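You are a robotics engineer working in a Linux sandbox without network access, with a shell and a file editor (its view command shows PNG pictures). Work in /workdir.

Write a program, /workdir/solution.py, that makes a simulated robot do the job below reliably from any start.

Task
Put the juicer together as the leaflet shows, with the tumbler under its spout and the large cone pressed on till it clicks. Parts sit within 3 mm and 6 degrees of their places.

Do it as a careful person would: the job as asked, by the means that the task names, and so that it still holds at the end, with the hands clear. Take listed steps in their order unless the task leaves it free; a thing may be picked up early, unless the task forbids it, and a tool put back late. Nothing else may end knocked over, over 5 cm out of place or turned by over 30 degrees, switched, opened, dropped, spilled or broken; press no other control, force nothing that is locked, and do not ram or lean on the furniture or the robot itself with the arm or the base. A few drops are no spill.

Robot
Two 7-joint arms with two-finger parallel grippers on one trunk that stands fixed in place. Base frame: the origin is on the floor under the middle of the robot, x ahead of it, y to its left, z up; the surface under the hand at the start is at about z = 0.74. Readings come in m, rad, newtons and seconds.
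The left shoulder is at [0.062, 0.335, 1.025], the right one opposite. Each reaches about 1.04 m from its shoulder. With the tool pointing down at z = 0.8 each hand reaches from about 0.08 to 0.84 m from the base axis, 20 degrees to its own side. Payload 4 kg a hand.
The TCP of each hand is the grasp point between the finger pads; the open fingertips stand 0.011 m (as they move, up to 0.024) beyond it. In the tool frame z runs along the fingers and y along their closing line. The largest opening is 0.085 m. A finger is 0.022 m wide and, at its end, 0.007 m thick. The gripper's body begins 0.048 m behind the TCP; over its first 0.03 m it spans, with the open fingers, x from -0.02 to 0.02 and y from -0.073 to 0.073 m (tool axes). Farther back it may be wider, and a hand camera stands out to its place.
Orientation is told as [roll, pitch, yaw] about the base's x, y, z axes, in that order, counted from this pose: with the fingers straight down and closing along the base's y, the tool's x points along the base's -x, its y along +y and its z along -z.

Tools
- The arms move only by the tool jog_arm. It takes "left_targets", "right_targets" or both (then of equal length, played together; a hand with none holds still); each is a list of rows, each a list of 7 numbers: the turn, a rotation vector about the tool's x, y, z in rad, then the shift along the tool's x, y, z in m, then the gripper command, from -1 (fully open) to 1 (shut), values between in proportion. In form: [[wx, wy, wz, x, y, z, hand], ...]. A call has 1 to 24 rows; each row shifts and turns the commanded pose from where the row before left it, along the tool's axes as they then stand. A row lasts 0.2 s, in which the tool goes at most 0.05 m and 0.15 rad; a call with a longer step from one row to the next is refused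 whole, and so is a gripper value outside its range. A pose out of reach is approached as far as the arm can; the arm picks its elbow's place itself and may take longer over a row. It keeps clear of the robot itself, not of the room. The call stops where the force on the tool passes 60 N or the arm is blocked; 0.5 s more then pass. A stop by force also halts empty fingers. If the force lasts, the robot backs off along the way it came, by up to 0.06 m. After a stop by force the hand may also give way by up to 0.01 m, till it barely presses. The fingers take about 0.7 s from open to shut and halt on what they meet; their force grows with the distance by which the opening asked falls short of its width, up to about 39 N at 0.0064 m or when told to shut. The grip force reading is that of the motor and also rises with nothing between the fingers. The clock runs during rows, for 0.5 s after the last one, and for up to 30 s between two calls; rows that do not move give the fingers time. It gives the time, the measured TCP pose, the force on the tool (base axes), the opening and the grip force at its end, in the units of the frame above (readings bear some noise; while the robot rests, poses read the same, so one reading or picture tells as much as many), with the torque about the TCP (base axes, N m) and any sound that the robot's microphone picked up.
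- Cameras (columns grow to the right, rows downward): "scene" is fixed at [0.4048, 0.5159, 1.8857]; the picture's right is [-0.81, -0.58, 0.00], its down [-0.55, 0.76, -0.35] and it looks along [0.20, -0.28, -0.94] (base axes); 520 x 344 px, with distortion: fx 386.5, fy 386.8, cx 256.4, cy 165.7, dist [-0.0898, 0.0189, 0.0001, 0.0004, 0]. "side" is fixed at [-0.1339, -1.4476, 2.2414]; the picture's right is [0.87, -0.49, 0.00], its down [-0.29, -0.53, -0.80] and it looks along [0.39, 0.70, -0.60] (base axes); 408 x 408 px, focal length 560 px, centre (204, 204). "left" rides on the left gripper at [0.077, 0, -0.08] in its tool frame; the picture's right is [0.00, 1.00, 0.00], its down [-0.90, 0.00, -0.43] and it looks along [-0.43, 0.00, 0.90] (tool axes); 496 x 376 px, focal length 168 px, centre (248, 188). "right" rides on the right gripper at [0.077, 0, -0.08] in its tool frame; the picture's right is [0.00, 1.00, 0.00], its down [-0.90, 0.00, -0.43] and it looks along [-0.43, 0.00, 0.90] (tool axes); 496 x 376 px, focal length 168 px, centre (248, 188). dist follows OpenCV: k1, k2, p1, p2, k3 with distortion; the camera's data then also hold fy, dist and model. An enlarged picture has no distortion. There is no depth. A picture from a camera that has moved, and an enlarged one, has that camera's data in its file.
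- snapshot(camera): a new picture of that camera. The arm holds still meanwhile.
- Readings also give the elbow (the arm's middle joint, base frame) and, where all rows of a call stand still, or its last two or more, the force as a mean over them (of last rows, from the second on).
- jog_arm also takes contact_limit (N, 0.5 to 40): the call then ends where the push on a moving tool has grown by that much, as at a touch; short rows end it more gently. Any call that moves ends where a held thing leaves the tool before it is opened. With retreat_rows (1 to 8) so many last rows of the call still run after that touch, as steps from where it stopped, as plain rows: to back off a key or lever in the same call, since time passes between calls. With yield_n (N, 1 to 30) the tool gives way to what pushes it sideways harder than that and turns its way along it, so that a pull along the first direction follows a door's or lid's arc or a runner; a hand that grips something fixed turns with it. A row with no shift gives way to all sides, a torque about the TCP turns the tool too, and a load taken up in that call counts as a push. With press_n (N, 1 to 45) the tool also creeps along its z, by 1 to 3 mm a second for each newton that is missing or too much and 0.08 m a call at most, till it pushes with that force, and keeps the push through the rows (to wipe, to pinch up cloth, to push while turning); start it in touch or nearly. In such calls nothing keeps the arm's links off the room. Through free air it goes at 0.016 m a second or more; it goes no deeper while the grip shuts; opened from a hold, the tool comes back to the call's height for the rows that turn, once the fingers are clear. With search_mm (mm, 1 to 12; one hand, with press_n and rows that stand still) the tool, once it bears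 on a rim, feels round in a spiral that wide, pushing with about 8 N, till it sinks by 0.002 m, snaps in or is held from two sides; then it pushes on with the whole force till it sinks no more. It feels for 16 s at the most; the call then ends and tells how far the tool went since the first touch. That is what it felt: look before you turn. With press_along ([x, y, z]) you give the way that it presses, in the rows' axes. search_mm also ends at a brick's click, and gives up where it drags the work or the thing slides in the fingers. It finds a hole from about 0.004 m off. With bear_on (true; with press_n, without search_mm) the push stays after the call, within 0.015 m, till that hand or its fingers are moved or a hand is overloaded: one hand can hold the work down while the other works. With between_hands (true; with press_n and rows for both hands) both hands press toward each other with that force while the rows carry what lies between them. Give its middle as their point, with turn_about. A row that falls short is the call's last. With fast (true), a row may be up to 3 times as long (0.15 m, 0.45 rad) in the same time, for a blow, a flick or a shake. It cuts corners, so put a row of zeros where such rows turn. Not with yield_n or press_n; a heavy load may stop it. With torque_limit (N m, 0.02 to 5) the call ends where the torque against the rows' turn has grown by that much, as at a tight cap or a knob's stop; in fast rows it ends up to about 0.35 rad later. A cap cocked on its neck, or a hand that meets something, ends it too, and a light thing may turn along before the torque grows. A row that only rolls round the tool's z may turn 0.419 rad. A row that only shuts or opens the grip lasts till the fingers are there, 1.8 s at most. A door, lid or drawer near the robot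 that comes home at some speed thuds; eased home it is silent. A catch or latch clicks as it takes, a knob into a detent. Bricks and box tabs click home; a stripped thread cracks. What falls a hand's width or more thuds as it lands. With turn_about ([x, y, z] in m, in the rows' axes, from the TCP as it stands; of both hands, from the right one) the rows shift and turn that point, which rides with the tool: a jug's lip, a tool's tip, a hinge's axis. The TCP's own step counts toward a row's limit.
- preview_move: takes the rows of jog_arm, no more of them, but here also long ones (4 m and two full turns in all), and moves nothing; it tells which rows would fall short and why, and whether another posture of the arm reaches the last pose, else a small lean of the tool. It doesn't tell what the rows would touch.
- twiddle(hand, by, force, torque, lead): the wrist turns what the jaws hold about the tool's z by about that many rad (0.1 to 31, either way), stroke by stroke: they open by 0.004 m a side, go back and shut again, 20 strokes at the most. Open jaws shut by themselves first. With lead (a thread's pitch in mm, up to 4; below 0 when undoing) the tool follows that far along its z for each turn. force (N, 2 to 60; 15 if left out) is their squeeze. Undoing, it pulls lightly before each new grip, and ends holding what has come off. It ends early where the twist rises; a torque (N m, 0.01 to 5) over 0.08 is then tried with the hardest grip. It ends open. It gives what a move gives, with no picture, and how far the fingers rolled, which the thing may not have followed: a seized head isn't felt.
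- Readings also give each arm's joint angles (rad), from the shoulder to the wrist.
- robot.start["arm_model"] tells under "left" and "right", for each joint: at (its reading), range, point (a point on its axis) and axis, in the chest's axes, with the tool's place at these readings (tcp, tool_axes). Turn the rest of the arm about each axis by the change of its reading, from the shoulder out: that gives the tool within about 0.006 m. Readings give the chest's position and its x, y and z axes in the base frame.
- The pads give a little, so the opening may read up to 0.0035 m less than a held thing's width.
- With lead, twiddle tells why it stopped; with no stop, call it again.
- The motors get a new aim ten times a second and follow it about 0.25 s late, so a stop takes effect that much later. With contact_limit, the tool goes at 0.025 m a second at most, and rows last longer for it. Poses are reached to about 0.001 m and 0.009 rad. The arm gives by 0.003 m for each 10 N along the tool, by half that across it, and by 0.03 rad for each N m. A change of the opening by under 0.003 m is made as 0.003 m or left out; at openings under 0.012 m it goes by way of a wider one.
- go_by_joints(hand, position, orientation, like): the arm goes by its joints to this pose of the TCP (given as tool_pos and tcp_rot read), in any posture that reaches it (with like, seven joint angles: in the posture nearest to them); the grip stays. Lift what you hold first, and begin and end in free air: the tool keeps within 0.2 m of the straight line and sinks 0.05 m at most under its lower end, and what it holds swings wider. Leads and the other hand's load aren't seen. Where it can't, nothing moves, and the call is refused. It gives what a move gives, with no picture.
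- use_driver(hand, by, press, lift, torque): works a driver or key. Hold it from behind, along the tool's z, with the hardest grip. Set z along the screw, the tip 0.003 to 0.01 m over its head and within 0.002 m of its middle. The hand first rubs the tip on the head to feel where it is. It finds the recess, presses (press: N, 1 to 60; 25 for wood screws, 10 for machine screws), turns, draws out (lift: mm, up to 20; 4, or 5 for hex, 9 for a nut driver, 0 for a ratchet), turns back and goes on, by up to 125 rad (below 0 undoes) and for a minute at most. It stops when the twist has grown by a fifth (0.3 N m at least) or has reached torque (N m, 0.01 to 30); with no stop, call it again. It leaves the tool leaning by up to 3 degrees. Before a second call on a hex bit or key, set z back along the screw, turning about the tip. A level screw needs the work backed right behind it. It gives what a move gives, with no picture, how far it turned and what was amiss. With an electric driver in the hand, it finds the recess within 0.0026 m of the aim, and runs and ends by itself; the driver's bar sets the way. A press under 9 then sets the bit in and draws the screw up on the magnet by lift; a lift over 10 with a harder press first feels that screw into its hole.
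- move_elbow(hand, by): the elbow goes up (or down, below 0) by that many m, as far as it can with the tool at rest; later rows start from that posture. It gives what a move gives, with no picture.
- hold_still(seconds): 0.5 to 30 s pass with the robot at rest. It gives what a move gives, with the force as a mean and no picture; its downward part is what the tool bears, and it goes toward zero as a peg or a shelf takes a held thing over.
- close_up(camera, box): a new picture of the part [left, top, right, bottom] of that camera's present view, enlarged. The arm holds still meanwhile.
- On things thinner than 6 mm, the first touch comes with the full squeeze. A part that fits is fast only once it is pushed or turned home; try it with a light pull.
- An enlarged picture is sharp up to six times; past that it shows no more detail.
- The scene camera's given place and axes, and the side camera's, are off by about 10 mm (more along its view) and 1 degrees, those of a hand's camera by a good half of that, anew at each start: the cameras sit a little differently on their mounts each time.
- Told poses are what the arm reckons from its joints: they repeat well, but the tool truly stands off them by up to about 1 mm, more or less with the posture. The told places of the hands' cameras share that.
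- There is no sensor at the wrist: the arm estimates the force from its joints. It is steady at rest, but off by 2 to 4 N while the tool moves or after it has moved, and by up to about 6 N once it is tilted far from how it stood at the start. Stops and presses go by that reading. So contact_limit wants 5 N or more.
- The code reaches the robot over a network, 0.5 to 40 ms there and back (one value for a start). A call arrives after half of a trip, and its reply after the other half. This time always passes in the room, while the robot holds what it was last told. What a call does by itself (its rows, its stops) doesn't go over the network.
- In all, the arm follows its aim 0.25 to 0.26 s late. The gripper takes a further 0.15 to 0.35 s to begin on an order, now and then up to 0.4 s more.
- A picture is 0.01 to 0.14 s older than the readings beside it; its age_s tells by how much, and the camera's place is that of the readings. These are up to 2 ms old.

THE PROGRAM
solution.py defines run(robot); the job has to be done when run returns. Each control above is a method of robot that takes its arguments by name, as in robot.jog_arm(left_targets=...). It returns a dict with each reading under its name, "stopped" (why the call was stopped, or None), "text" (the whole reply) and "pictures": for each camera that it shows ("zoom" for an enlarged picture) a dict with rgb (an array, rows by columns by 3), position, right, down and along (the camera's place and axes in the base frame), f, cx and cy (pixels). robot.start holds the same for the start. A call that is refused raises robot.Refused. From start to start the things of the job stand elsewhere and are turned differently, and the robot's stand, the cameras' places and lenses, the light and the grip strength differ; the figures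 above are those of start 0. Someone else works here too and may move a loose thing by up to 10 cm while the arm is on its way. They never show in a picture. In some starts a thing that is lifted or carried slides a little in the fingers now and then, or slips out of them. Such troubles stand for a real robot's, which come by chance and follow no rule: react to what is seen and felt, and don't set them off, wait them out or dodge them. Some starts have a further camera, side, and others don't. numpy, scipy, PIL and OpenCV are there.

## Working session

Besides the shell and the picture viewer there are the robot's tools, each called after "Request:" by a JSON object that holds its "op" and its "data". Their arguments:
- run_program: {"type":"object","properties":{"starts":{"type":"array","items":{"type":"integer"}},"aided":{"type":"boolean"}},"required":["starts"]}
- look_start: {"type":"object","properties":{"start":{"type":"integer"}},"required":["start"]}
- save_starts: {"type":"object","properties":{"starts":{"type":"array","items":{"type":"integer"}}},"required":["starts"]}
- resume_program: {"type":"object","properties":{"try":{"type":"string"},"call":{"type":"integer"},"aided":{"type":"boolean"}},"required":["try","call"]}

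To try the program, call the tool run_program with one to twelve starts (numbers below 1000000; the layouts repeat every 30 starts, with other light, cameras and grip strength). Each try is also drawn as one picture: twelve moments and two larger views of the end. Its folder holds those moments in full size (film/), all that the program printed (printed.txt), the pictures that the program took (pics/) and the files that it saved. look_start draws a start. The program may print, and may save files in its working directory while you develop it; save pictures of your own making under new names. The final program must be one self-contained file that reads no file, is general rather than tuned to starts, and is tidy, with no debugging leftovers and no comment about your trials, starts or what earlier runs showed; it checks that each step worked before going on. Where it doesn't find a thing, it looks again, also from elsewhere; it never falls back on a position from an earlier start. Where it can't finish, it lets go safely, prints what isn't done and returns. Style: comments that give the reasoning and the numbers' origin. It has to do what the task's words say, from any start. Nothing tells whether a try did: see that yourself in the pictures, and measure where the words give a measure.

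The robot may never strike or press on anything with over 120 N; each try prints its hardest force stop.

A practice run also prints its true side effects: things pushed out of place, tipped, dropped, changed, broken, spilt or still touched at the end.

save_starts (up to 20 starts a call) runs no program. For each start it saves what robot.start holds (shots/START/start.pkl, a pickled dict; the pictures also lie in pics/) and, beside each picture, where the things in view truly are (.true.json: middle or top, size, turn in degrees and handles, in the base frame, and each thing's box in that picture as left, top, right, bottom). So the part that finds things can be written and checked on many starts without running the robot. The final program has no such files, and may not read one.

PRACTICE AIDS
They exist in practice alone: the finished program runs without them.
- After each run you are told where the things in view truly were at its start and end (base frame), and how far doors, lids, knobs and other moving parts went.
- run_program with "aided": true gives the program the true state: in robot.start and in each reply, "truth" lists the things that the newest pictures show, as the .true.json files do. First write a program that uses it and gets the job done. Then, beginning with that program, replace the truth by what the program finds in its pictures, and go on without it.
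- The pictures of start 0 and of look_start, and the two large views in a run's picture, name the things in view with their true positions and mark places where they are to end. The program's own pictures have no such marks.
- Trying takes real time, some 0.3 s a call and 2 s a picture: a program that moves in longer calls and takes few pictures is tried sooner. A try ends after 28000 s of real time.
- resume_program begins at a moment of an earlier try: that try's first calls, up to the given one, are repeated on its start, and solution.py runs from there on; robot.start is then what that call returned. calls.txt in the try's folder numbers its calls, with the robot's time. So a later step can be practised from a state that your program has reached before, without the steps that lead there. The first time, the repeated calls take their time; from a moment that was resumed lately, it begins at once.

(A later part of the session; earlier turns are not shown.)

```bash
cd /workdir && grep -n -m3 -B12 TROUBLE runs/016_start4/trace.txt | cut -c1-150 | head -50; cat dev/calls.py
```

```text
53-  94  161.8    misfit 0.25 TRUE rel [109.2  -1.2  30.0] yaw 2 tilt 0
54-  94  161.8  attend ======== shaft
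55-  94  161.8    examine shaft
56-  94  161.8      examine stand
57-  94  161.8        look_round [ 611.9 -323.9  740.0] 0.2
58- 105  184.1        pick_out stand False 0.00 z0 tilt 0.0/0 err [-0.1  1.1  0.0]
59- 105  184.1        pick_out stand True 0.85 z0.008 tilt 1.0/0 err [-0.5  0.9  0.3]
60- 105  184.1        survey left
61- 112  205.9        survey right
62- 119  217.7        pick_out stand False 0.00 z0 tilt 1.0/0 err [-0.5  0.9  0.3]
63- 119  217.7        survey left
64- 126  228.6        survey right
65: 128  235.8          TROUBLE in survey the right arm did not arrive: it fell short
66- 128  235.8    examine base
67- 130  241.8      fit confirm1 base 0.84 tilt 0.0/0 err [-0.3 -0.3  0.0] yaw -0.6 moved [0.1 0.0 0.0]
68- 130  241.8    examine shaft
69- 130  241.8      examine stand
70- 130  241.8        look_round [ 611.5 -324.1  740.0] 0.2
71- 138  259.2        pick_out stand False 0.00 z0 tilt 1.0/0 err [-0.5  0.9  0.3]
72- 138  259.2        pick_out stand True 0.83 z0.008 tilt 1.2/0 err [-0.4  0.8  0.6]
73- 138  259.2        survey left
74- 145  281.4        survey right
75- 152  291.8        pick_out stand False 0.00 z0 tilt 1.2/0 err [-0.4  0.8  0.6]
76- 152  291.8        survey left
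77- 159  302.7        survey right
78: 161  309.4          TROUBLE in survey the right arm did not arrive: it fell short
79- 161  309.4    examine base
80- 163  314.6      fit confirm1 base 0.84 tilt 0.0/0 err [-0.5 -0.3  0.0] yaw -0.6 moved [-0.3 -0.1  0.0]
81- 163  314.6    examine shaft
82- 163  314.6      examine stand
83- 163  314.6        look_round [ 611.6 -324.2  740.0] 0.2
84- 173  333.4        pick_out stand False 0.00 z0 tilt 1.2/0 err [-0.4  0.8  0.6]
85- 173  333.4        pick_out stand True 0.83 z0.008 tilt 0.9/0 err [-0.3  1.0  0.3]
86- 173  333.4        survey left
87- 180  354.9        survey right
88- 187  365.2        pick_out stand False 0.00 z0 tilt 0.9/0 err [-0.3  1.0  0.3]
89- 187  365.2        survey left
90- 194  376.1        survey right
91: 196  383.0          TROUBLE in survey the right arm did not arrive: it fell short
exec(open('dev/env.py').read())
L=load(sys.argv[1])
for e in L[int(sys.argv[2]):int(sys.argv[3])+1]:
    kw=e['kw']; s=next((k[:-8] for k in kw if k.endswith('_targets')),kw.get('hand'))
    if not s: print(e['n'],e['call'],e['tag'][-50:]); continue
    rows=np.array(kw.get(s+'_targets',[[0]*7]))
    print(e['n'],e['t'],e['call'][:3],s[0],len(rows),'sum',rows[:,3:6].sum(0)*1e3,np.degrees(rows[:,:3].sum(0)),'pos',np.array(e[s+'_tool_pos'])*1e3,'rot',np.degrees(e[s+'_tcp_rot']),'F',np.array(e[s+'_wrist_force']),'gap',e[s+'_finger_gap'],{k:v for k,v in kw.items() if 'targ' not in k and k!='press_along'},(e['stopped'] or '')[:70],e.get('heard') or '', np.round(e[s+'_joint angles'],1) if len(sys.argv)>4 else '')
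```

```bash
cd /workdir && python dev/calls.py 016_start4 127 128 j; python dev/calls.py 016_start7 32 46 | cut -c1-260; grep -A12 'attend.*shaft' runs/016_start7/trace.txt | head -5;  grep -B8 -m2 'not between' runs/016_start7/trace.txt | cut -c1-150
```

```text
127 231.7 jog l 12 sum [ -42.9 -106.2    2.2] [-6.1 -8.9 68.8] pos [ 479.6  499.8 1080.7] rot [   0.2    0.0 -158.7] F [1.1 1.2 0.6] gap 0.0852 {}   [-0.2  0.3  0.2  1.3 -0.1  1.5  0.1]
128 235.8 jog r 15 sum [-295.7 -358.7  -44.8] [-6.1  8.9 68.8] pos [ 585.6  -30.6 1079.7] rot [-0.1 11.3 90.0] F [ 1.3  0.0 -0.5] gap 0.0852 {}   [ 0.6  1.0  0.2  0.2 -0.0  2.1 -2.1]
32 95.0 jog l 1 sum [0.0 0.0 0.0] [0.0 0.0 0.0] pos [664.1  18.2 920.0] rot [ -0.1  10.2 151.4] F [2.7 1.4 0.6] gap 0.0443 {}   
33 close_up /attend:base/take:base/measure:base
34 close_up /attend:base/take:base/glance
35 96.1 jog l 2 sum [-2.3 -1.0 27.6] [-0.0 -0.0  0.0] pos [667.1  17.8 891.5] rot [ -0.1  10.1 151.4] F [ 1.9 -0.3  0.1] gap 0.0443 {}   
36 96.8 jog l 1 sum [-0.5  1.6 -1.4] [-0.2 -0.1  0.3] pos [665.4  16.6 893.5] rot [ -0.1  10.2 150.9] F [ 1.3 -0.6 -0.9] gap 0.0443 {}   
37 97.5 jog l 1 sum [ 0.0 -0.2  0.7] [-0.1 -0.2 -0.1] pos [665.5  16.7 893.5] rot [ -0.1  10.1 150.9] F [ 1.4 -0.6 -0.9] gap 0.0443 {}   
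38 98.3 jog l 1 sum [-0.0 -0.1  0.7] [-0.1 -0.1 -0.1] pos [666.0  16.6 892.3] rot [  0.1   9.5 150.9] F [ 2.1 -1.5 -0.9] gap 0.0443 {}   
39 99.8 jog l 5 sum [-0.0  0.0 20.0] [0.0 0.0 0.0] pos [668.3  14.4 872.5] rot [  0.1   9.4 150.9] F [ 1.1  0.6 -0.5] gap 0.0443 {'contact_limit': 10}   
40 close_up /attend:base/take:base/measure:base
41 101.9 jog l 1 sum [0.0 0.0 0.0] [0.0 0.0 0.0] pos [668.7  14.8 872.9] rot [  0.2   9.7 151.0] F [ 0.3 -0.7 -0.8] gap 0.0239 {}   
42 102.8 jog l 2 sum [ 1.4  0.0 -7.9] [0.0 0.0 0.0] pos [668.7  14.7 872.9] rot [  0.2   9.5 151.0] F [  3.7  -2.6 -11.1] gap 0.0239 {}   
43 close_up /attend:base/take:base/check_hold:base
44 104.4 jog l 4 sum [-7.8 41.8 -8.2] [-0.2 -0.3  0.1] pos [639.4 -20.7 888.9] rot [  0.2   9.8 150.7] F [-0.5 -0.1  0.6] gap 0.0189 {}   
45 104.8 jog l 1 sum [-1.0 -3.7  0.8] [-0.0 -0.1 -0.3] pos [640.6 -17.4 887.9] rot [  0.4   9.5 151.0] F [0.0 0.7 0.6] gap 0.0 {} stopped in row 1 (left hand): the held thing left the tool; the comman  
46 106.1 jog l 1 sum [0.0 0.0 0.0] [0.0 0.0 0.0] pos [640.7 -17.1 888.4] rot [  0.5   9.5 151.1] F [0.3 0.7 0.0] gap 0.0301 {}   
 127  222.0  attend ======== shaft
 127  222.0    examine shaft
 127  222.0      examine stand
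 127  222.0        look_round [ 536.9 -218.4  740.0] 0.2
 134  234.9        pick_out stand False 0.00 z0 tilt 0.0/0 err [-0.1  0.6  0.0]
 156  279.9      fit confirm2 shaft 0.49 tilt 0.0/0 err [-1.2  1.4  0.0] yaw -0.7 moved [-0.7  0.8  0.0]
 160  290.3      fit confirm3 shaft 0.55 tilt 0.1/0 err [ 0.0  1.6 -1.8] yaw 0.8 moved [ 0.5  1.0 -1.8]
 160  290.3    misfit 80.95 
 160  290.3    examine base
 162  296.7      fit confirm1 base 0.77 tilt 0.0/0 err [ 0.8 -1.3  0.0] yaw -0.5 moved [ 1.7 -3.1  0.0]
 162  296.7    take right lean 10/10
 165  302.3      fit measure1 shaft 0.61 tilt 0.0/0 err [-0.6  1.2 -4.0] yaw 0.8 moved [-0.7 -0.4  0.0]
 172  307.2      fit measure1 shaft 0.42 tilt 0.0/0 err [-0.3 -0.1 -4.0] yaw 0.8 moved [ 0.3 -1.3  0.0]
 172  307.2      TROUBLE in take it is not between the fingers
--
 177  314.8    examine shaft
 179  317.2      fit confirm1 shaft 0.67 tilt 0.0/0 err [ 0.9 -0.5 -4.0] yaw 0.5 moved [ 1.6 -1.6  0.0]
 183  328.7      fit confirm2 shaft 0.43 tilt 0.0/0 err [ 0.7  1.4 -4.0] yaw -0.2 moved [1.3 0.2 0.0]
 187  338.7      fit confirm3 shaft 0.52 tilt 0.2/0 err [-0.3  1.4 -2.2] yaw -0.0 moved [0.5 0.3 1.8]
 187  338.7    misfit 80.57 
 187  338.7    take right lean 10/10
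 191  349.2      fit measure1 shaft 0.67 tilt 0.0/0 err [ 0.4 -2.0 -4.0] yaw -0.0 moved [ 0.7 -3.4  0.0]
 198  354.1      fit measure1 shaft 0.44 tilt 0.0/0 err [ 0.8 -3.6 -4.0] yaw -0.0 moved [ 0.3 -1.6  0.0]
 198  354.1      TROUBLE in take it is not between the fingers
```

```bash
cd /workdir && for s in 0 12; do sed -n '/attend.*block/,/attend.*tumbler/p' runs/016_start$s/trace.txt | cut -c1-135 | sed 's/  */ /g; s/ moved.*//'; done
```

```text
 30 78.7 attend ======== block
 30 78.7 examine block
 32 83.0 fit confirm1 block 0.84 tilt 0.0/0 err [-0.3 1.1 0.0] yaw -0.3
 32 83.0 misfit 79.84 
 32 83.0 take left lean -5/-5
 35 89.7 fit measure1 block 0.78 tilt 0.0/0 err [-0.0 1.1 0.0] yaw -0.3
 42 94.7 fit measure1 block 0.70 tilt 0.0/0 err [-0.3 1.1 0.0] yaw -0.3
 45 97.6 fit check_hold1 block 0.64 tilt 0.0/0 err [-0.7 0.5 0.2] yaw -0.3
 45 97.6 take gap 54.0
 45 97.6 seat 
 46 102.2 STOP stopped in row 18 (left hand): the held thing left the tool; the commanded pose is now the measured one
 46 102.2 TROUBLE in seat it slipped out of the fingers
 49 106.0 examine base
 52 113.4 fit confirm1 base 0.04 tilt 0.0/0 err [-45.9 14.5 -0.0] yaw -8.3
 56 123.6 fit confirm2 base 0.06 tilt 0.0/0 err [-50.0 15.6 -0.0] yaw -8.6
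 58 129.2 fit confirm3 base 0.06 tilt 0.0/0 err [-52.0 7.0 -0.0] yaw 7.8
 58 129.2 look_round [505.9 253.9 740.0] 0.2
 66 149.6 fit examine3 base 0.85 tilt 0.0/0 err [-0.5 -0.3 -0.0] yaw 0.1
 70 159.7 fit confirm1 base 0.83 tilt 0.0/0 err [-0.3 0.3 -0.0] yaw 0.0
 70 159.7 examine block
 70 159.7 look_round [471.3 335.9 740.0] 0.2
 77 177.7 pick_out block True 0.64 z0 tilt 0.0/13 err [-0.6 2.3 -8.0] yaw 0.0
 80 195.4 fit confirm1 block 0.66 tilt 0.0/13 err [ 1.9 4.9 -8.0] yaw 1.2
 83 204.4 fit confirm2 block 0.86 tilt 12.7/13 err [-0.1 0.8 -0.0] yaw -1.1
 83 204.4 misfit 24.14 
 83 204.4 take left lean -10/-21
 86 209.2 fit measure1 block 0.85 tilt 12.7/13 err [-0.4 0.5 -0.0] yaw -1.1
 93 214.1 fit measure1 block 0.81 tilt 12.7/13 err [-0.3 0.8 -0.0] yaw -1.1
 96 216.8 fit check_hold1 block 0.80 tilt 12.7/13 err [0.3 0.3 0.1] yaw -1.1
 96 216.8 take gap 54.0
 96 216.8 seat 
 98 220.5 fit check_hold1 block 0.84 tilt 0.3/0 err [0.2 0.3 0.2] yaw 0.1
 99 220.5 work_in TRUE rel [110.0 -0.5 34.0] yaw 0 tilt 0
 104 226.4 lower 0.1 F [-0.2 -0.7 -1.0] 
 104 226.4 work_in [ 0.6 -0.2 0.1]
 109 230.9 examine block
 112 238.6 fit sight_juicer1 base 0.72 tilt 0.0/0 err [-0.4 0.1 0.0] yaw 0.1
 113 238.6 fit confirm1 block 0.94 tilt 0.0/0 err [0.0 0.9 0.0] yaw 0.1
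 113 238.6 misfit 0.29 TRUE rel [109.4 0.2 14.0] yaw 0 tilt 0
 113 238.6 attend ======== tumbler
 30 81.2 attend ======== block
 30 81.2 examine block
 32 87.0 fit confirm1 block 0.84 tilt 0.0/0 err [-0.4 0.1 0.0] yaw -0.5
 32 87.0 misfit 109.98 
 32 87.0 plan_relay left cost 0.1 lean -5 goal [420.0 450.0 740.0] tilt 0
 32 87.0 take left lean -5/-5
 35 92.0 fit measure1 block 0.72 tilt 0.0/0 err [-0.5 0.2 0.0] yaw -0.5
 40 95.6 fit measure1 block 0.65 tilt 0.0/0 err [-0.5 0.2 0.0] yaw -0.5
 43 98.5 fit check_hold1 block 0.59 tilt 0.0/0 err [0.1 0.5 0.4] yaw -0.5
 43 98.5 take gap 54.0
 43 98.5 set_down 
 44 102.9 STOP stopped in row 16 (left hand): the held thing left the tool; the commanded pose is now the measured one
 44 102.9 TROUBLE in set_down it slipped out of the fingers
 47 106.5 examine base
 49 111.8 fit confirm1 base 0.81 tilt 0.0/0 err [-0.3 0.7 0.0] yaw -0.1
 49 111.8 examine block
 49 111.8 look_round [420.3 449.9 740.0] 0.2
 58 133.9 pick_out block True 0.71 z0 tilt 0.0/0 err [-0.0 -0.3 0.0] yaw 0.2
 60 142.1 fit confirm1 block 0.84 tilt 0.0/0 err [-0.3 -0.1 0.0] yaw 0.2
 60 142.1 misfit 99.76 
 60 142.1 examine base
 63 151.1 fit confirm1 base 0.86 tilt 0.0/0 err [0.0 0.3 0.0] yaw 0.0
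 63 151.1 take right lean 35/35
 68 164.3 fit measure1 block 0.88 tilt 0.0/0 err [-0.0 0.4 0.0] yaw 0.2
 75 170.1 fit measure1 block 0.89 tilt 0.0/0 err [-0.1 0.1 0.0] yaw 0.2
 78 173.0 fit check_hold1 block 0.91 tilt 0.1/0 err [-0.6 -0.2 0.2] yaw 0.3
 78 173.0 take gap 54.0
 78 173.0 seat 
 81 179.3 fit check_hold1 block 0.88 tilt 0.0/0 err [-0.4 -0.1 -0.1] yaw 0.1
 82 179.3 fit sight_juicer1 base 0.80 tilt 0.0/0 err [0.1 0.6 0.0] yaw -0.1
 82 179.3 work_in TRUE rel [109.4 -1.2 34.0] yaw 180 tilt 0
 84 183.0 lower -0.4 F [ 2.6 -2.3 1.9] 
 84 183.0 work_in [ 0.6 0.4 -0.4]
 89 187.5 examine block
 91 189.3 fit sight_juicer1 base 0.81 tilt 0.0/0 err [-0.1 0.8 0.0] yaw -0.1
 92 189.3 fit confirm1 block 0.92 tilt 0.0/0 err [-0.4 0.4 0.0] yaw 0.3
 92 189.3 misfit 0.26 TRUE rel [109.4 -1.2 14.0] yaw 180 tilt 0
 92 189.3 attend ======== tumbler
```

```bash
cd /workdir && ls && wc -l src/*.py && cat src/s1_geom.py
```

```text
__pycache__
build.sh
dev
pics
runs
shots
solution.py
src
start0
tools_mont.py
v
  205 src/s1_geom.py
  123 src/s2_shapes.py
  223 src/s2_view.py
  209 src/s3_arm.py
  120 src/s4_plan.py
  251 src/s5_job.py
  295 src/s6_job.py
 1426 total
"""Assemble the citrus juicer in the order of its leaflet."""
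from contextlib import suppress
from dataclasses import dataclass, replace
from functools import cached_property
from itertools import islice

import cv2
import numpy as np

TABLE = 0.74
WORKTOP = np.array([0.62, 0.08, TABLE])     # middle of the area that the two hands serve
SKIM = 0.008                                # a part carried this low over the table lands upright if it slips
TOPPLED = 0.8                               # tilt from which a part counts as lying
UP = np.array([0.0, 0.0, 1.0])
DOWNWARD = np.diag([-1.0, 1.0, -1.0])   # the tool's axes at roll = pitch = yaw = 0


class Trouble(Exception):
    """A step did not go as planned. The caller may look again and retry."""


# ---------------------------------------------------------------- frames (4 x 4 matrices)

def rot(vector):
    return cv2.Rodrigues(np.asarray(vector, float))[0]


def rotvec(matrix):
    """Rotation vector of a matrix; exact for tiny angles too, which OpenCV rounds to zero."""
    skew = np.array([matrix[2, 1] - matrix[1, 2], matrix[0, 2] - matrix[2, 0], matrix[1, 0] - matrix[0, 1]]) / 2
    sine, cosine = np.linalg.norm(skew), (np.trace(matrix) - 1) / 2
    if cosine < -0.99:
        return cv2.Rodrigues(np.ascontiguousarray(matrix))[0].ravel()
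    return skew * np.arctan2(sine, cosine) / max(sine, 1e-12)


def frame(position=(0, 0, 0), axes=np.eye(3)):
    result = np.eye(4)
    result[:3, :3], result[:3, 3] = axes, position
    return result


def upright(x, y, z=TABLE, yaw=0.0):
    return frame((x, y, z), rot(UP * yaw))


def spin(angle):
    return upright(0, 0, 0, angle)


def shifted(pose, vector):
    return frame(vector) @ pose


def raised(pose, height):
    return shifted(pose, UP * height)


def inv(pose):
    return frame(-pose[:3, :3].T @ pose[:3, 3], pose[:3, :3].T)


def apply(pose, points):
    return np.asarray(points, float) @ pose[:3, :3].T + pose[:3, 3]


def tool_axes(yaw, lean):
    """Fingers leaning about their closing line; a positive lean puts the camera on the upper side."""
    return rot(UP * yaw) @ rot([0, lean, 0]) @ DOWNWARD


def wrap(angle, period=2 * np.pi):
    return (angle + period / 2) % period - period / 2


def yaw_of(pose):
    return np.arctan2(pose[1, 0] - pose[0, 1], pose[0, 0] + pose[1, 1])


def tilt_of(pose):
    return np.arccos(np.clip(pose[2, 2], -1, 1))


def apart(a, b):
    return np.linalg.norm(a[:3, 3] - b[:3, 3])


def angle_between(a, b):
    return np.linalg.norm(rotvec(a[:3, :3].T @ b[:3, :3]))


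def blend(a, b, count, turn=None):
    """Poses from a (left out) to b. Tilt and yaw change separately, the yaw by `turn` if given."""
    yaw_a, yaw_b = yaw_of(a), yaw_of(b)
    turn = wrap(yaw_b - yaw_a) if turn is None else turn
    tilt_a, tilt_b = rotvec(a[:3, :3] @ rot(-UP * yaw_a)), rotvec(b[:3, :3] @ rot(-UP * yaw_b))
    return [frame(a[:3, 3] + s * (b[:3, 3] - a[:3, 3]), rot(tilt_a + s * (tilt_b - tilt_a)) @ rot(UP * (yaw_a + s * turn)))
            for s in np.arange(1, count + 1) / count]


def ring(radius, z, count=24):
    angle = np.arange(count) * 2 * np.pi / count
    return np.column_stack([radius * np.cos(angle), radius * np.sin(angle), np.full(count, z)])


# ---------------------------------------------------------------- the parts

@dataclass(eq=False)
class Part:
    """A part's frame lies on its axis, level with its foot; x points to the base's nose when assembled."""
    name: str
    solids: list            # (x of the centre, inner radius, outer radius, top); the first one is gripped
    seat: tuple = None      # (x, z) of its foot in the base's frame when assembled
    entry: float = 0.0      # height over the seat from which it can first touch what it goes on to
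    width: float = 0.0      # between the pads
    opening: float = 0.0    # of the fingers on the way to it
    tips: float = 0.0       # height of the lowest fingertip corner over the foot
    offset: float = 0.0     # of the grip from the axis, along the closing line
    faces: int = 0          # directions it can be gripped from; 0 if it is round there
    fits: int = 0           # turns in which it fits its seat; 0 if any turn will do
    repeats: int = 0        # turns in which it looks the same; 0 if it does in any
    topples: tuple = ()     # tilts in degrees at which it can lie on a level top
    pose: np.ndarray = None
    lost: bool = True       # the pose, if any, is only where it was last seen
    placed: bool = False

    @property
    def radius(self):
        return max(outer for x, _, outer, _ in self.solids if x == 0)

    @property
    def height(self):
        return max(top for *_, top in self.solids)

    @property
    def length(self):
        return max(x + outer for x, _, outer, _ in self.solids)

    @property
    def middle(self):
        """Centre of a ball round the part, in the base frame."""
        return apply(self.pose, [(self.length - self.radius) / 2, 0, self.height / 2])

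    @property
    def extent(self):
        """Radius of that ball, roughly."""
        return max(self.length + self.radius, self.height) / 2

    def hull(self):
        return np.concatenate([ring(radius, z) + [x, 0, 0] for x, _, outer, top in self.solids
                               for radius, z in ((outer / 8, 0), (outer / 2, 0), (outer, 0), (outer, top))])


def make_parts():
    """Sizes were triangulated from hand-camera pictures of the parts."""
    parts = [
        Part("base", [(0, 0, 0.012, 0.120), (0, 0, 0.071, 0.103), (0, 0.060, 0.067, 0.117),
                      (0, 0, 0.080, 0.012), (0.105, 0, 0.062, 0.012)], (0, 0), 0.0, 0.023, 0.044, 0.107),
        Part("stand", [(0, 0, 0.026, 0.018)]),
        Part("block", [(0, 0, 0.036, 0.016)], (0.110, 0.014), 0.005, 0.054, 0.072, 0.0065,
             faces=4, fits=2, repeats=2, topples=(90, 180)),
        Part("tumbler", [(0, 0, 0.027, 0.068)], (0.110, 0.030), 0.0, 0.053, 0.072, 0.042, topples=(86.6,)),
        Part("shaft", [(0, 0, 0.007, 0.066)], (0, 0.105), 0.015, 0.012, 0.034, 0.030,
             faces=6, fits=6, repeats=6, topples=(90,)),
        Part("bowl", [(0, 0, 0.0165, 0.022), (0, 0.056, 0.068, 0.048), (0.085, 0, 0.018, 0.022)],
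             (0, 0.105), 0.066, 0.033, 0.048, 0.0085, fits=1, repeats=1),
        Part("strainer", [(0, 0.0605, 0.069, 0.040)], (0, 0.130), 0.041, 0.003, 0.022, 0.027, offset=0.0621),
        Part("small cone", [(0, 0, 0.021, 0.048)], (0, 0.136), 0.035, 0.042, 0.058, 0.002,
             fits=6, repeats=10, topples=(104,)),
        Part("large cone", [(0, 0, 0.029, 0.062)], (0, 0.138), 0.046, 0.058, 0.072, 0.0025, repeats=12, topples=(104,)),
        Part("cover", [(0, 0, 0.012, 0.080), (0, 0, 0.068, 0.056)], (0, 0.156), 0.042, 0.023, 0.044, 0.062),
    ]
    return {part.name: part for part in parts}


def solids_of(parts):
    """Rows of (x, y, inner radius, outer radius, top) in the base frame, each filled down to the table."""
    rows = []
    for part in (part for part in parts if part.pose is not None):
        tilt = tilt_of(part.pose)
        for x, inner, outer, top in part.solids:
            for z in (0, top / 3, 2 * top / 3, top) if tilt > 0.1 else (top,):
                centre = apply(part.pose, [x, 0, z])
                rows.append((*centre[:2], inner * np.cos(tilt), outer, centre[2] + outer * np.sin(tilt)))
    return np.array(rows).reshape(-1, 5)


def gaps(points, solids):
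    """Level and upright distance from each point to each solid; both are negative inside."""
    radius = np.hypot(points[:, 0, None] - solids[:, 0], points[:, 1, None] - solids[:, 1])
    inner = np.where(solids[:, 2] > 0, solids[:, 2], -1.0)
    return np.maximum(inner - radius, radius - solids[:, 3]), points[:, 2, None] - solids[:, 4]


def clearance(points, solids):
    if not len(solids):
        return 1.0
    level, above = gaps(points, solids)
    return np.hypot(np.maximum(level, 0), np.maximum(above, 0)).min()


def rise_to_clear(points, solids, margin):
    """How far the points have to go up to pass over the table and all solids near them."""
    level, above = gaps(points, solids)
    return max(min(margin, SKIM) + TABLE - points[:, 2].min(), margin - above[level < margin].min(initial=1.0))
```

```bash
cd /workdir && cat src/s2_shapes.py src/s2_view.py
```

```text
# ---------------------------------------------------------------- what the parts look like

MARK = 2


class Shape:
    """A profile turned about the z axis, with upright walls and flat marks. All are given in mm.

    The profile runs from the bottom's middle round the outside to the top's middle. Each of its points is
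    (radius, height, crease); a crease shows as an edge from anywhere, other edges only in outline.
    A wall is a line of (x, y, bottom, top) with its material to the left.
    """

    def __init__(self, profile=(), walls=(), marks=(), sides=48, turn=0.0):
        profile = np.reshape(profile, (-1, 3)).astype(float)
        self.profile = profile[:, :2] / 1000
        edges = []      # (from, to, normals of the two faces that meet there, crease)
        corners = [apply(spin(turn), ring(r / np.cos(np.pi / sides), z, sides)) for r, z, _ in profile]
        normals = [apply(spin(turn + np.pi / sides), ring(dz, -dr, sides)) / np.hypot(dr, dz)
                   for dr, dz, _ in np.diff(profile, axis=0)]
        for i, normal in enumerate(normals):
            edges += [(corners[i][k - 1], corners[i][k], normals[i - 1][k - 1], normal[k - 1], profile[i, 2])
                      for k in range(sides if i else 0)]
            edges += [(corners[i][k], corners[i + 1][k], normal[k - 1], normal[k], sides < 8 and abs(normal[k, 2]) < 0.9)
                      for k in range(sides)]
        for ends in (np.array(pair, float) for line in walls for pair in zip(line, line[1:])):
            along = ends[1, :3] - ends[0, :3]
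            outward = np.cross(along, UP) / np.linalg.norm(along)
            edges += [(*ends[:, :3], -UP, outward, 0), (*ends[:, [0, 1, 3]], UP, outward, 0)]
        edges += [(*np.array(pair, float), UP, UP, MARK) for line in marks for pair in zip(line, line[1:])]
        spacing, samples = profile[:, 0].max(initial=12) / 15, []
        for a, b, *faces in edges:
            count = int(np.linalg.norm(b - a) / spacing) + 1
            samples += [((a + (b - a) * (i + 0.5) / count) / 1000, (b - a) / count / 1000, *faces) for i in range(count)]
        self.points, self.steps, self.left, self.right, self.kind = map(np.array, zip(*samples))

    def edges(self, eye, marks):
        """Points that show as edges from the eye, the step to the next one, and points just off the surface."""
        line = eye - self.points
        left, right = (self.left * line).sum(1) > 0, (self.right * line).sum(1) > 0
        shown = (left != right) | (left & (self.kind == 1)) | ((self.kind == MARK) & marks)
        return self.points[shown], self.steps[shown], self.points[shown] + 0.0004 * (self.left + self.right)[shown]

    def lowest(self, pose):
        """Height of the shape's lowest point in that pose."""
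        return pose[2, 3] + (self.profile @ [-np.sin(tilt_of(pose)), pose[2, 2]]).min(initial=0)

    def hides(self, points, eye):
        """Whether the line from each point to the eye meets one of the profile's cones."""
        (r, z), (dr, dz) = self.profile[:-1].T, np.diff(self.profile, axis=0).T
        start, line = points[:, None], (eye - points)[:, None]
        u, v = r * dz + dr * (start[..., 2] - z), dr * line[..., 2]
        a = dz ** 2 * (line[..., :2] ** 2).sum(-1) - v ** 2 + 1e-30
        b = dz ** 2 * (start[..., :2] * line[..., :2]).sum(-1) - u * v
        c = dz ** 2 * (start[..., :2] ** 2).sum(-1) - u ** 2
        t = (np.array([-1, 1])[:, None, None] * np.sqrt(np.maximum(b * b - a * c, 0)) - b) / a
        hit = start + np.clip(t, 0, 1)[..., None] * line
        out, up = np.hypot(hit[..., 0], hit[..., 1]) - r, hit[..., 2] - z
        share = np.clip((out * dr + up * dz) / (dr ** 2 + dz ** 2), 0, 1)
        return ((np.hypot(out - share * dr, up - share * dz) < 1e-5) & (t > 0)).any(axis=(0, 2))


def mirrored(*lines):
    return [[(x, side * y, *z) for x, y, *z in line[::side]] for line in lines for side in (1, -1)]


def ribbed(ridge, count):
    """A reamer on a plain skirt, from the line of (radius, height) that each of its ridges follows."""
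    profile = [(0, 0), (ridge[0][0], 0), *ridge, (0, ridge[-1][1])]
    return Shape([(r, z, 0) for r, z in profile], marks=np.stack([ring(r, z, count) for r, z in ridge], 1))


SPOUT = dict(walls=mirrored([(100, 0, 0, 3), (100, 9, 0, 3)], [(97, 10, 0, 13), (61, 10, 0, 13)]),
             marks=mirrored([(61, 7, 13), (96, 7, 13)]))

# The numbers were fitted to calibrated hand-camera pictures of each part from many sides.
SHAPES = {
    "base": Shape([(0, 14.5, 0), (72.1, 14.5, 1), (70.2, 60, 0), (66.8, 105.1, 1), (66.7, 116.9, 0), (61.9, 116.9, 0),
                   (60.5, 114, 0), (60.5, 105.1, 1), (11.7, 105.1, 1), (11.7, 120, 0), (0, 120, 0)],
                  mirrored([(149.8, 0, 4.5, 12.7), (149.8, 41, 4.5, 12.7)],
                           [(145, 46.2, 4.5, 12.7), (30, 77.5, 4.5, 12.7), (-30, 77.5, 4.5, 12.7)]),
                  mirrored([(61, 11.3, 105.1), (65, 11.3, 105.1)],
                           [(7.2, 0, 120), (3.6, 6.2, 120), (-3.6, 6.2, 120), (-7.2, 0, 120)])),
    "stand": Shape([(0, 0, 0), (25.9, 0, 0), (25.9, 18, 1), (7.7, 18, 1), (7.7, 4, 0), (0, 4, 0)]),
    "block": Shape([(0, 0, 0), (25.6, 0, 0), (26.9, 1.5, 0), (26.9, 14.5, 0), (25.6, 16, 0), (0, 16, 0)],
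                   sides=4, turn=np.pi / 4, marks=[[(x - 1.2, -22, 16), (x + 1.2, -22, 16), (x + 1.2, 22, 16), (x - 1.2, 22, 16), (x - 1.2, -22, 16)]
                          for x in np.linspace(-20, 20, 7)]),
    "tumbler": Shape([(0, 0, 0), (23, 0, 0), (27, 67.5, 0), (25.3, 69, 1), (23.8, 67.9, 1), (19.8, 4, 1), (0, 4, 0)]),
    "shaft": Shape([(0, 0, 0), (4.7, 0, 1), (6, 1.3, 1), (6, 64.7, 1), (4.7, 66, 1), (0, 66, 0)], sides=6),
    "bowl": Shape([(13, 0, 0), (59, 0, 0), (60.3, 14, 0), (68, 48, 1), (64.7, 48, 1), (56.7, 4.4, 1), (16.6, 4, 0), (16.5, 22, 1),
                   (13, 22, 1), (13, 0, 0)], **SPOUT),
    "strainer": Shape([(8.8, 0, 0), (56, 0, 0), (61, 22, 0), (68.5, 22, 0), (69, 26, 1), (64, 26, 0), (63.9, 40, 1),
                       (60.7, 40, 1), (53.4, 4, 1), (8.8, 4, 1), (8.8, 0, 0)]),
    "small cone": ribbed([(21, 12), (17.9, 26.4), (10.7, 40.8), (3.6, 48)], 10),
    "large cone": ribbed([(29, 12), (25.7, 28.5), (16.9, 45.3), (3.4, 62)], 12),
    "cover": Shape([(0, 0, 0), (67.5, 0, 0), (68, 39.4, 0), (62, 54.1, 0), (10.6, 58.2, 1), (11.3, 73.4, 0), (11.9, 79, 0),
                    (10.5, 80, 0), (0, 80, 0)]),
}

# A ring (radius, height) on each part, and its colour there against the grey table: the logarithms of
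# brightness, red over green and green over blue, each as (middle, spread) over many lights and cameras.
COLOURS = {
    "base": (0.063, 0.116, [(-0.8, 0.5), (0.05, 0.2), (0.0, 0.2)]),
    "stand": (0.018, 0.018, [(0.3, 0.3), (0.08, 0.15), (0.25, 0.13)]),
    "block": (0.012, 0.012, [(-0.5, 0.4), (0.0, 0.12), (-0.04, 0.12)]),
    "tumbler": (0.010, 0.040, [(-0.9, 1.0), (0.55, 0.3), (1.7, 0.8)]),
    "shaft": (0.002, 0.033, [(0.0, 2.0), (0.0, 0.4), (0.0, 0.4)]),
    "bowl": (0.040, 0.010, [(0.2, 0.3), (0.0, 0.15), (0.05, 0.15)]),
    "strainer": (0.022, 0.003, [(0.0, 0.6), (0.07, 0.2), (0.05, 0.2)]),
    "small cone": (0.007, 0.020, [(-0.25, 0.7), (0.12, 0.18), (1.4, 0.55)]),
    "large cone": (0.010, 0.025, [(-0.5, 0.6), (0.68, 0.25), (1.15, 0.55)]),
    "cover": (0.005, 0.072, [(-1.05, 0.5), (0.05, 0.2), (0.0, 0.2)]),
}

# The open fingers' pads, the ribs on their sides and the front of the palm, in the tool frame.
FINGERS = Shape(marks=mirrored(
    [(-10.92, 42.62, -24.28), (-11.11, 42.62, 5.12)], [(-6.13, 42.62, 11.15), (5.67, 42.62, 11.23)],
    [(10.92, 44.21, -24.14), (10.72, 44.21, 6.26)], [(10.92, 49.3, -24.14), (10.77, 49.3, -0.74)],
    [(9.34, 43.6, 9.89), (9.34, 48.5, 9.89)], [(10.93, 45, -26.18), (10.93, 48.5, -26.18)],
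    [(9.67, 9, -48), (9.67, 14.5, -48)], [(9.68, 1.5, -49.74), (9.67, 7, -48.26)],
    [(9.68, 15.53, -48.75), (9.69, 15.53, -50.95)]))


# ---------------------------------------------------------------- fitting shapes to pictures

class View:
    """A hand-camera picture, the place it was taken from, and how much of it the hand leaves free."""

    def __init__(self, picture, tool, mount, gap=None):
        self.tool, self.camera = tool, tool @ mount
        self.focal, self.centre = picture["f"], np.array([picture["cx"], picture["cy"]]) - 0.5
        # The square root evens out the grain between dark and bright areas.
        self.image = cv2.GaussianBlur(16 * np.sqrt(picture["rgb"].astype(np.float32) + 4), (0, 0), 0.8)
        self.free = np.zeros(self.image.shape[:2], np.float32)
        self.free[2:-2, 2:-2] = 1
        for corners in hand_blocks(gap) if gap is not None else ():
            cv2.fillConvexPoly(self.free, cv2.convexHull(self.project(apply(tool, corners)).round().astype(np.int32)), 0)
        # Edge directions as doubled angles, so that dark-on-light and light-on-dark count alike.
        dx, dy = cv2.Sobel(self.image, cv2.CV_32F, 1, 0) / 8, cv2.Sobel(self.image, cv2.CV_32F, 0, 1) / 8
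        power = (dx * dx + dy * dy).mean(2)
        self.grain = 0.7 + 2 * np.sqrt(np.median(power))
        scale = self.free / (power + self.grain ** 2)
        self.field = np.dstack([(dx * dx - dy * dy).mean(2) * scale, (2 * dx * dy).mean(2) * scale, self.free])
        self.blurred = {0: self.field}

    @cached_property
    def colours(self):
        """Brightness and tints as in COLOURS, with the free share as a fourth channel."""
        logs = 2 * np.log(self.image) @ np.array([[1 / 3, 1, 0], [1 / 3, -1, 1], [1 / 3, 0, -1]], np.float32)
        picture = np.dstack([logs, self.free])
        table = sample(picture, self.project(WORKTOP + grid([0.2, 0.4, 0], 0.01))[None])[0]
        return picture - [*np.median(table[table[:, 3] > 0.99, :3], axis=0), 0]

    def project(self, points):
        local = (points - self.camera[:3, 3]) @ self.camera[:3, :3]
        return self.centre + self.focal * local[..., :2] / np.maximum(local[..., 2:], 0.002)

    def pixel(self, point):
        """Size of a pixel at the point, in m."""
        return max((point - self.camera[:3, 3]) @ self.camera[:3, 2], 0.02) / self.focal

    def edges(self, body, pose, others=(), most=300):
        """Evenly spread points on the edges of the body that show here, and their normals in the picture.

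        A body is a list of (shape, its pose in the body's frame); `others` are (shape, pose) that may hide it.
        """
        placed = [(shape, pose @ offset) for shape, offset in body]
        found = []
        for shape, where in placed:
            # Marks are too fine to show from afar, and on a fallen part their turn is not known.
            marks = self.pixel(where[:3, 3]) < 0.0012 and tilt_of(where) < TOPPLED
            points, steps, lifted = shape.edges(apply(inv(where), self.camera[:3, 3]), marks)
            found.append([apply(where, points), apply(where, points + steps), apply(where, lifted)])
        points, ends, lifted = np.concatenate(found, axis=1)
        along = self.project(ends) - self.project(points)
        length = np.minimum(np.linalg.norm(along, axis=1), 30)
        chosen = np.flatnonzero(np.diff(np.cumsum(length) // max(2.5, length.sum() / most), prepend=0))
        for shape, where in placed + list(others):
            if len(shape.profile):
                chosen = chosen[~shape.hides(apply(inv(where), lifted[chosen]), apply(inv(where), self.camera[:3, 3]))]
        return points[chosen], along[chosen, ::-1] * [1, -1] / np.linalg.norm(along[chosen], axis=1, keepdims=True)

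    def agreement(self, points, normals, shifts, blur=0):
        """For each shift of the edges: their summed agreement with the picture's, and how many are in sight."""
        if blur not in self.blurred:
            self.blurred[blur] = cv2.GaussianBlur(self.field, (0, 0), blur)
        cosine, sine, free = sample(self.blurred[blur], self.project(points + shifts[:, None])).transpose(2, 0, 1)
        x, y = normals.T
        return np.array([cosine @ (x * x - y * y) + sine @ (2 * x * y), free.sum(1)])

    def match(self, points, normals, reach):
        """The picture's edge within `reach` pixels across each point, and how far to trust it."""
        pixels, steps = self.project(points), np.arange(-reach - 1, reach + 1.1, 0.5)
        across = pixels[:, None] + steps[:, None] * normals[:, None]
        along = normals[:, None, ::-1] * [1, -1]
        profile = sum(sample(self.image, across + k * along, cv2.INTER_CUBIC) for k in (-1.5, 0, 1.5)) / 3
        slope = np.sqrt(((profile[:, 2:] - profile[:, :-2]) ** 2).mean(2))
        before, middle, after = slope[:, :-2], slope[:, 1:-1], slope[:, 2:]
        trust = ((middle >= before) & (middle > after)) * middle ** 2 / (middle ** 2 + self.grain ** 2)
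        trust *= sample(self.free, across[:, 2:-2]) > 0.99
        offset = steps[2:-2] + 0.25 * (before - after) / np.minimum(before - 2 * middle + after, -1e-6)
        best = np.arange(len(points)), (trust * middle ** 0.3 * np.exp(-(steps[2:-2] / reach) ** 2)).argmax(1)
        return pixels + np.clip(offset[best], -reach, reach)[:, None] * normals, trust[best]


def sample(image, pixels, method=cv2.INTER_LINEAR):
    if not pixels.size:
        return np.zeros(pixels.shape[:-1] + image.shape[2:])
    return cv2.remap(image, np.clip(pixels, -9, 9999).astype(np.float32), None, method)


def hand_blocks(gap):
    """Corners of convex blocks that cover the fingers, links and palm, in the tool frame."""
    half, tip = gap / 2, fingertip(gap)
    sections = [(tip + 0.0005, 0.012, half - 0.0005, half + 0.008), (tip - 0.025, 0.012, half - 0.0005, half + 0.0095),
                (tip - 0.027, 0.015, half - 0.0005, half + 0.016), (tip - 0.038, 0.020, half - 0.002, half + 0.020),
                (tip - 0.052, 0.020, 0.7 * half - 0.004, half + 0.033), (-0.075, 0.021, 0.0, max(half + 0.03, 0.06))]
    blocks = [[(i * x, side * y, z) for z, x, *ys in pair for y in ys for i in (-1, 1)]
              for pair in zip(sections, sections[1:]) for side in (-1, 1)]
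    return np.array(blocks + [[(i * x, j * y, z) for z, x, y in ((-0.047, 0.012, 0.018), (-0.075, 0.04, 0.04))
                               for i in (-1, 1) for j in (-1, 1)]])


def grid(spans, steps):
    """All combinations of even steps from -span to span, as rows."""
    counts = np.round(np.divide(spans, steps)).astype(int)
    axes = [np.arange(-count, count + 1) * span / max(count, 1) for span, count in zip(spans, counts)]
    return np.stack(np.meshgrid(*axes), -1).reshape(-1, len(spans))


def agreement(views, body, pose, others, shifts=np.zeros((1, 3)), step=0.0):
    """As View.agreement, over several views, with the pictures blurred to suit the step between the shifts."""
    return sum(view.agreement(*view.edges(body, pose, others, 150 if step else 300), shifts,
                              round(0.5 * step / view.pixel(pose[:3, 3]))) for view in views)


def support(*arguments):
    """Share of the body's edges that the pictures bear out. A body out of sight has none."""
    agreed, in_sight = agreement(*arguments)
    return agreed / (in_sight + 8)


def displaced(pose, pivot, change):
    return pivot @ frame(change[:3], rot(change[3:])) @ inv(pivot) @ pose


def refine(views, body, pose, pivot, spans, change, others, reach):
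    """Least squares on the edges' distances, with the spans as a soft limit on the change."""
    free = np.flatnonzero(spans)
    change = np.array(change, float)
    for share in (1, 0.6, 0.3, 0, 0):
        current, sights = displaced(pose, pivot, change), []
        for view in views:
            points, normals = view.edges(body, current, others)
            pixels = max(2, round(share * reach / view.pixel(current[:3, 3])))
            sights.append((view, apply(inv(current), points), normals, pixels, *view.match(points, normals, pixels)))

        def misses(trial):
            where = displaced(pose, pivot, trial)
            return np.concatenate([((view.project(apply(where, points)) - found) * normals).sum(1)
                                   for view, points, normals, _, found, _ in sights])

        trust = np.concatenate([sight[5] for sight in sights])
        scale = np.concatenate([np.full(len(sight[5]), 0.4 * sight[3]) for sight in sights])
        for _ in range(3):
            miss = misses(change)
            slopes = np.column_stack([(misses(change + 1e-5 * np.eye(6)[i]) - miss) / 1e-5 * spans[i] for i in free])
            # Neighbouring points err alike, so each counts as little.
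            weighted = slopes.T * (0.3 * trust / (1 + (miss / scale) ** 2))
            change[free] -= spans[free] * np.linalg.solve(weighted @ slopes + np.eye(len(free)),
                                                          weighted @ miss + change[free] / spans[free])
    return displaced(pose, pivot, change)


def locate(views, body, pose, spans, others=(), pivot=None, size=0.05):
    """The body's best pose near the given one, and its support.

    `spans` says how far to look: three shifts and three turns, in the axes of `pivot` (the pose itself if None).
    A coarse sweep comes first; `size` is the lever at which a turn counts as a shift.
    """
    pivot, spans = pose if pivot is None else pivot, np.array(spans, float)
    step = 1.5 * min(view.pixel(pose[:3, 3]) for view in views)
    while True:
        shifts, turns = grid(spans[:3], step), grid(spans[3:], step / size)
        if len(turns) <= 130 and len(shifts) <= 8000 and len(shifts) * len(turns) <= 30000:
            break
        step *= 1.2
    scores = np.array([agreement(views, body, displaced(pose, pivot, [0, 0, 0, *turn]), others,
                                 shifts @ pivot[:3, :3].T, step)[0] for turn in turns])
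    results = []
    for _ in range(6):
        i, j = np.unravel_index(scores.argmax(), scores.shape)
        results.append(refine(views, body, pose, pivot, spans, [*shifts[j], *turns[i]], others, 1.5 * step))
        near = np.linalg.norm(turns - turns[i], axis=1)[:, None] * size + np.linalg.norm(shifts - shifts[j], axis=1)
        scores[near < 2.5 * step] = 0
        if scores.max() <= 0:
            break
    best = max(results, key=lambda fitted: np.dot([1, -0.25], agreement(views, body, fitted, others)))
    return best, support(views, body, best, others)[0]


def likeness(views, name, pose, shifts=np.zeros((1, 3))):
    """From 0 to 1: how well the colours suit the part, for each shift of the pose."""
    radius, height, colour = COLOURS[name]
    middle, spread = np.transpose(colour)
    points = apply(pose, ring(radius, height, 6)) + shifts[:, None]
    seen = np.concatenate([sample(view.colours, view.project(points)) for view in views], axis=1)
    fit = np.exp(-(((seen[..., :3] - middle) / spread) ** 4).sum(-1))
    return (fit * seen[..., 3]).sum(1) / (seen[..., 3].sum(1) + 0.5)


def rests(part, tilts, count=24):
    """Poses of the part on a floor at the origin, tilted by each of the angles (degrees) to every side."""
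    poses = []
    for tilt in tilts:
        pose = frame(axes=rot([np.radians(tilt), 0, 0])) @ frame(-UP * part.height / 2)
        poses += [spin(2 * np.pi * k / count) @ raised(pose, -SHAPES[part.name].lowest(pose)) for k in range(count)]
    return poses


def scan(views, part, poses, centre, spans, others, allowed):
    """The part's likeliest allowed pose within `spans` of the centre, and a score from 0 to 1.

    `poses` are those it may have at the origin. The area is swept in tiles, within which the part's outline
    hardly changes. Colour rules out most places before the edges are compared.
    """
    body, step, found = [(SHAPES[part.name], np.eye(4))], 0.004, []
    shifts = grid([0.04, 0.04, spans[2]], [step, step, 2 * step])
    for middle in centre + grid([spans[0] - 0.04, spans[1] - 0.04, 0], 0.079):
        near = sorted(views, key=lambda view: np.linalg.norm(view.camera[:3, 3] - middle))[:4]
        for pose in (shifted(pose, middle) for pose in poses):
            scores = likeness(near, part.name, pose, shifts)
            likely = shifts[scores > 0.25]
            if len(likely):
                scores = np.sqrt(scores[scores > 0.25]) * support(near, body, pose, others, likely, step)
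                found.append((scores.max(), shifted(pose, likely[scores.argmax()]), near))
    results = [(None, 0.0)]
    for _, pose, near in sorted((item for item in found if allowed(item[1])), key=lambda item: -item[0])[:8]:
        freedom = [0.006, 0.006, 0.006, 0.15, 0.15, 0.15] if spans[2] else [0.006, 0.006, 0, 0, 0, 0.3 * (len(poses) > 1)]
        pose, share = locate(near, body, pose, freedom, others, frame(apply(pose, UP * part.height / 2)), part.extent)
        if part.length > part.radius:       # a nose or a spout may point any way
            pose, share = locate(near, body, pose, [0.006, 0.006, 0, 0, 0, np.pi], others, size=0.08)
        results.append((pose, share * np.sqrt(likeness(near, part.name, pose)[0])))
    return max(results, key=lambda result: result[1])
```

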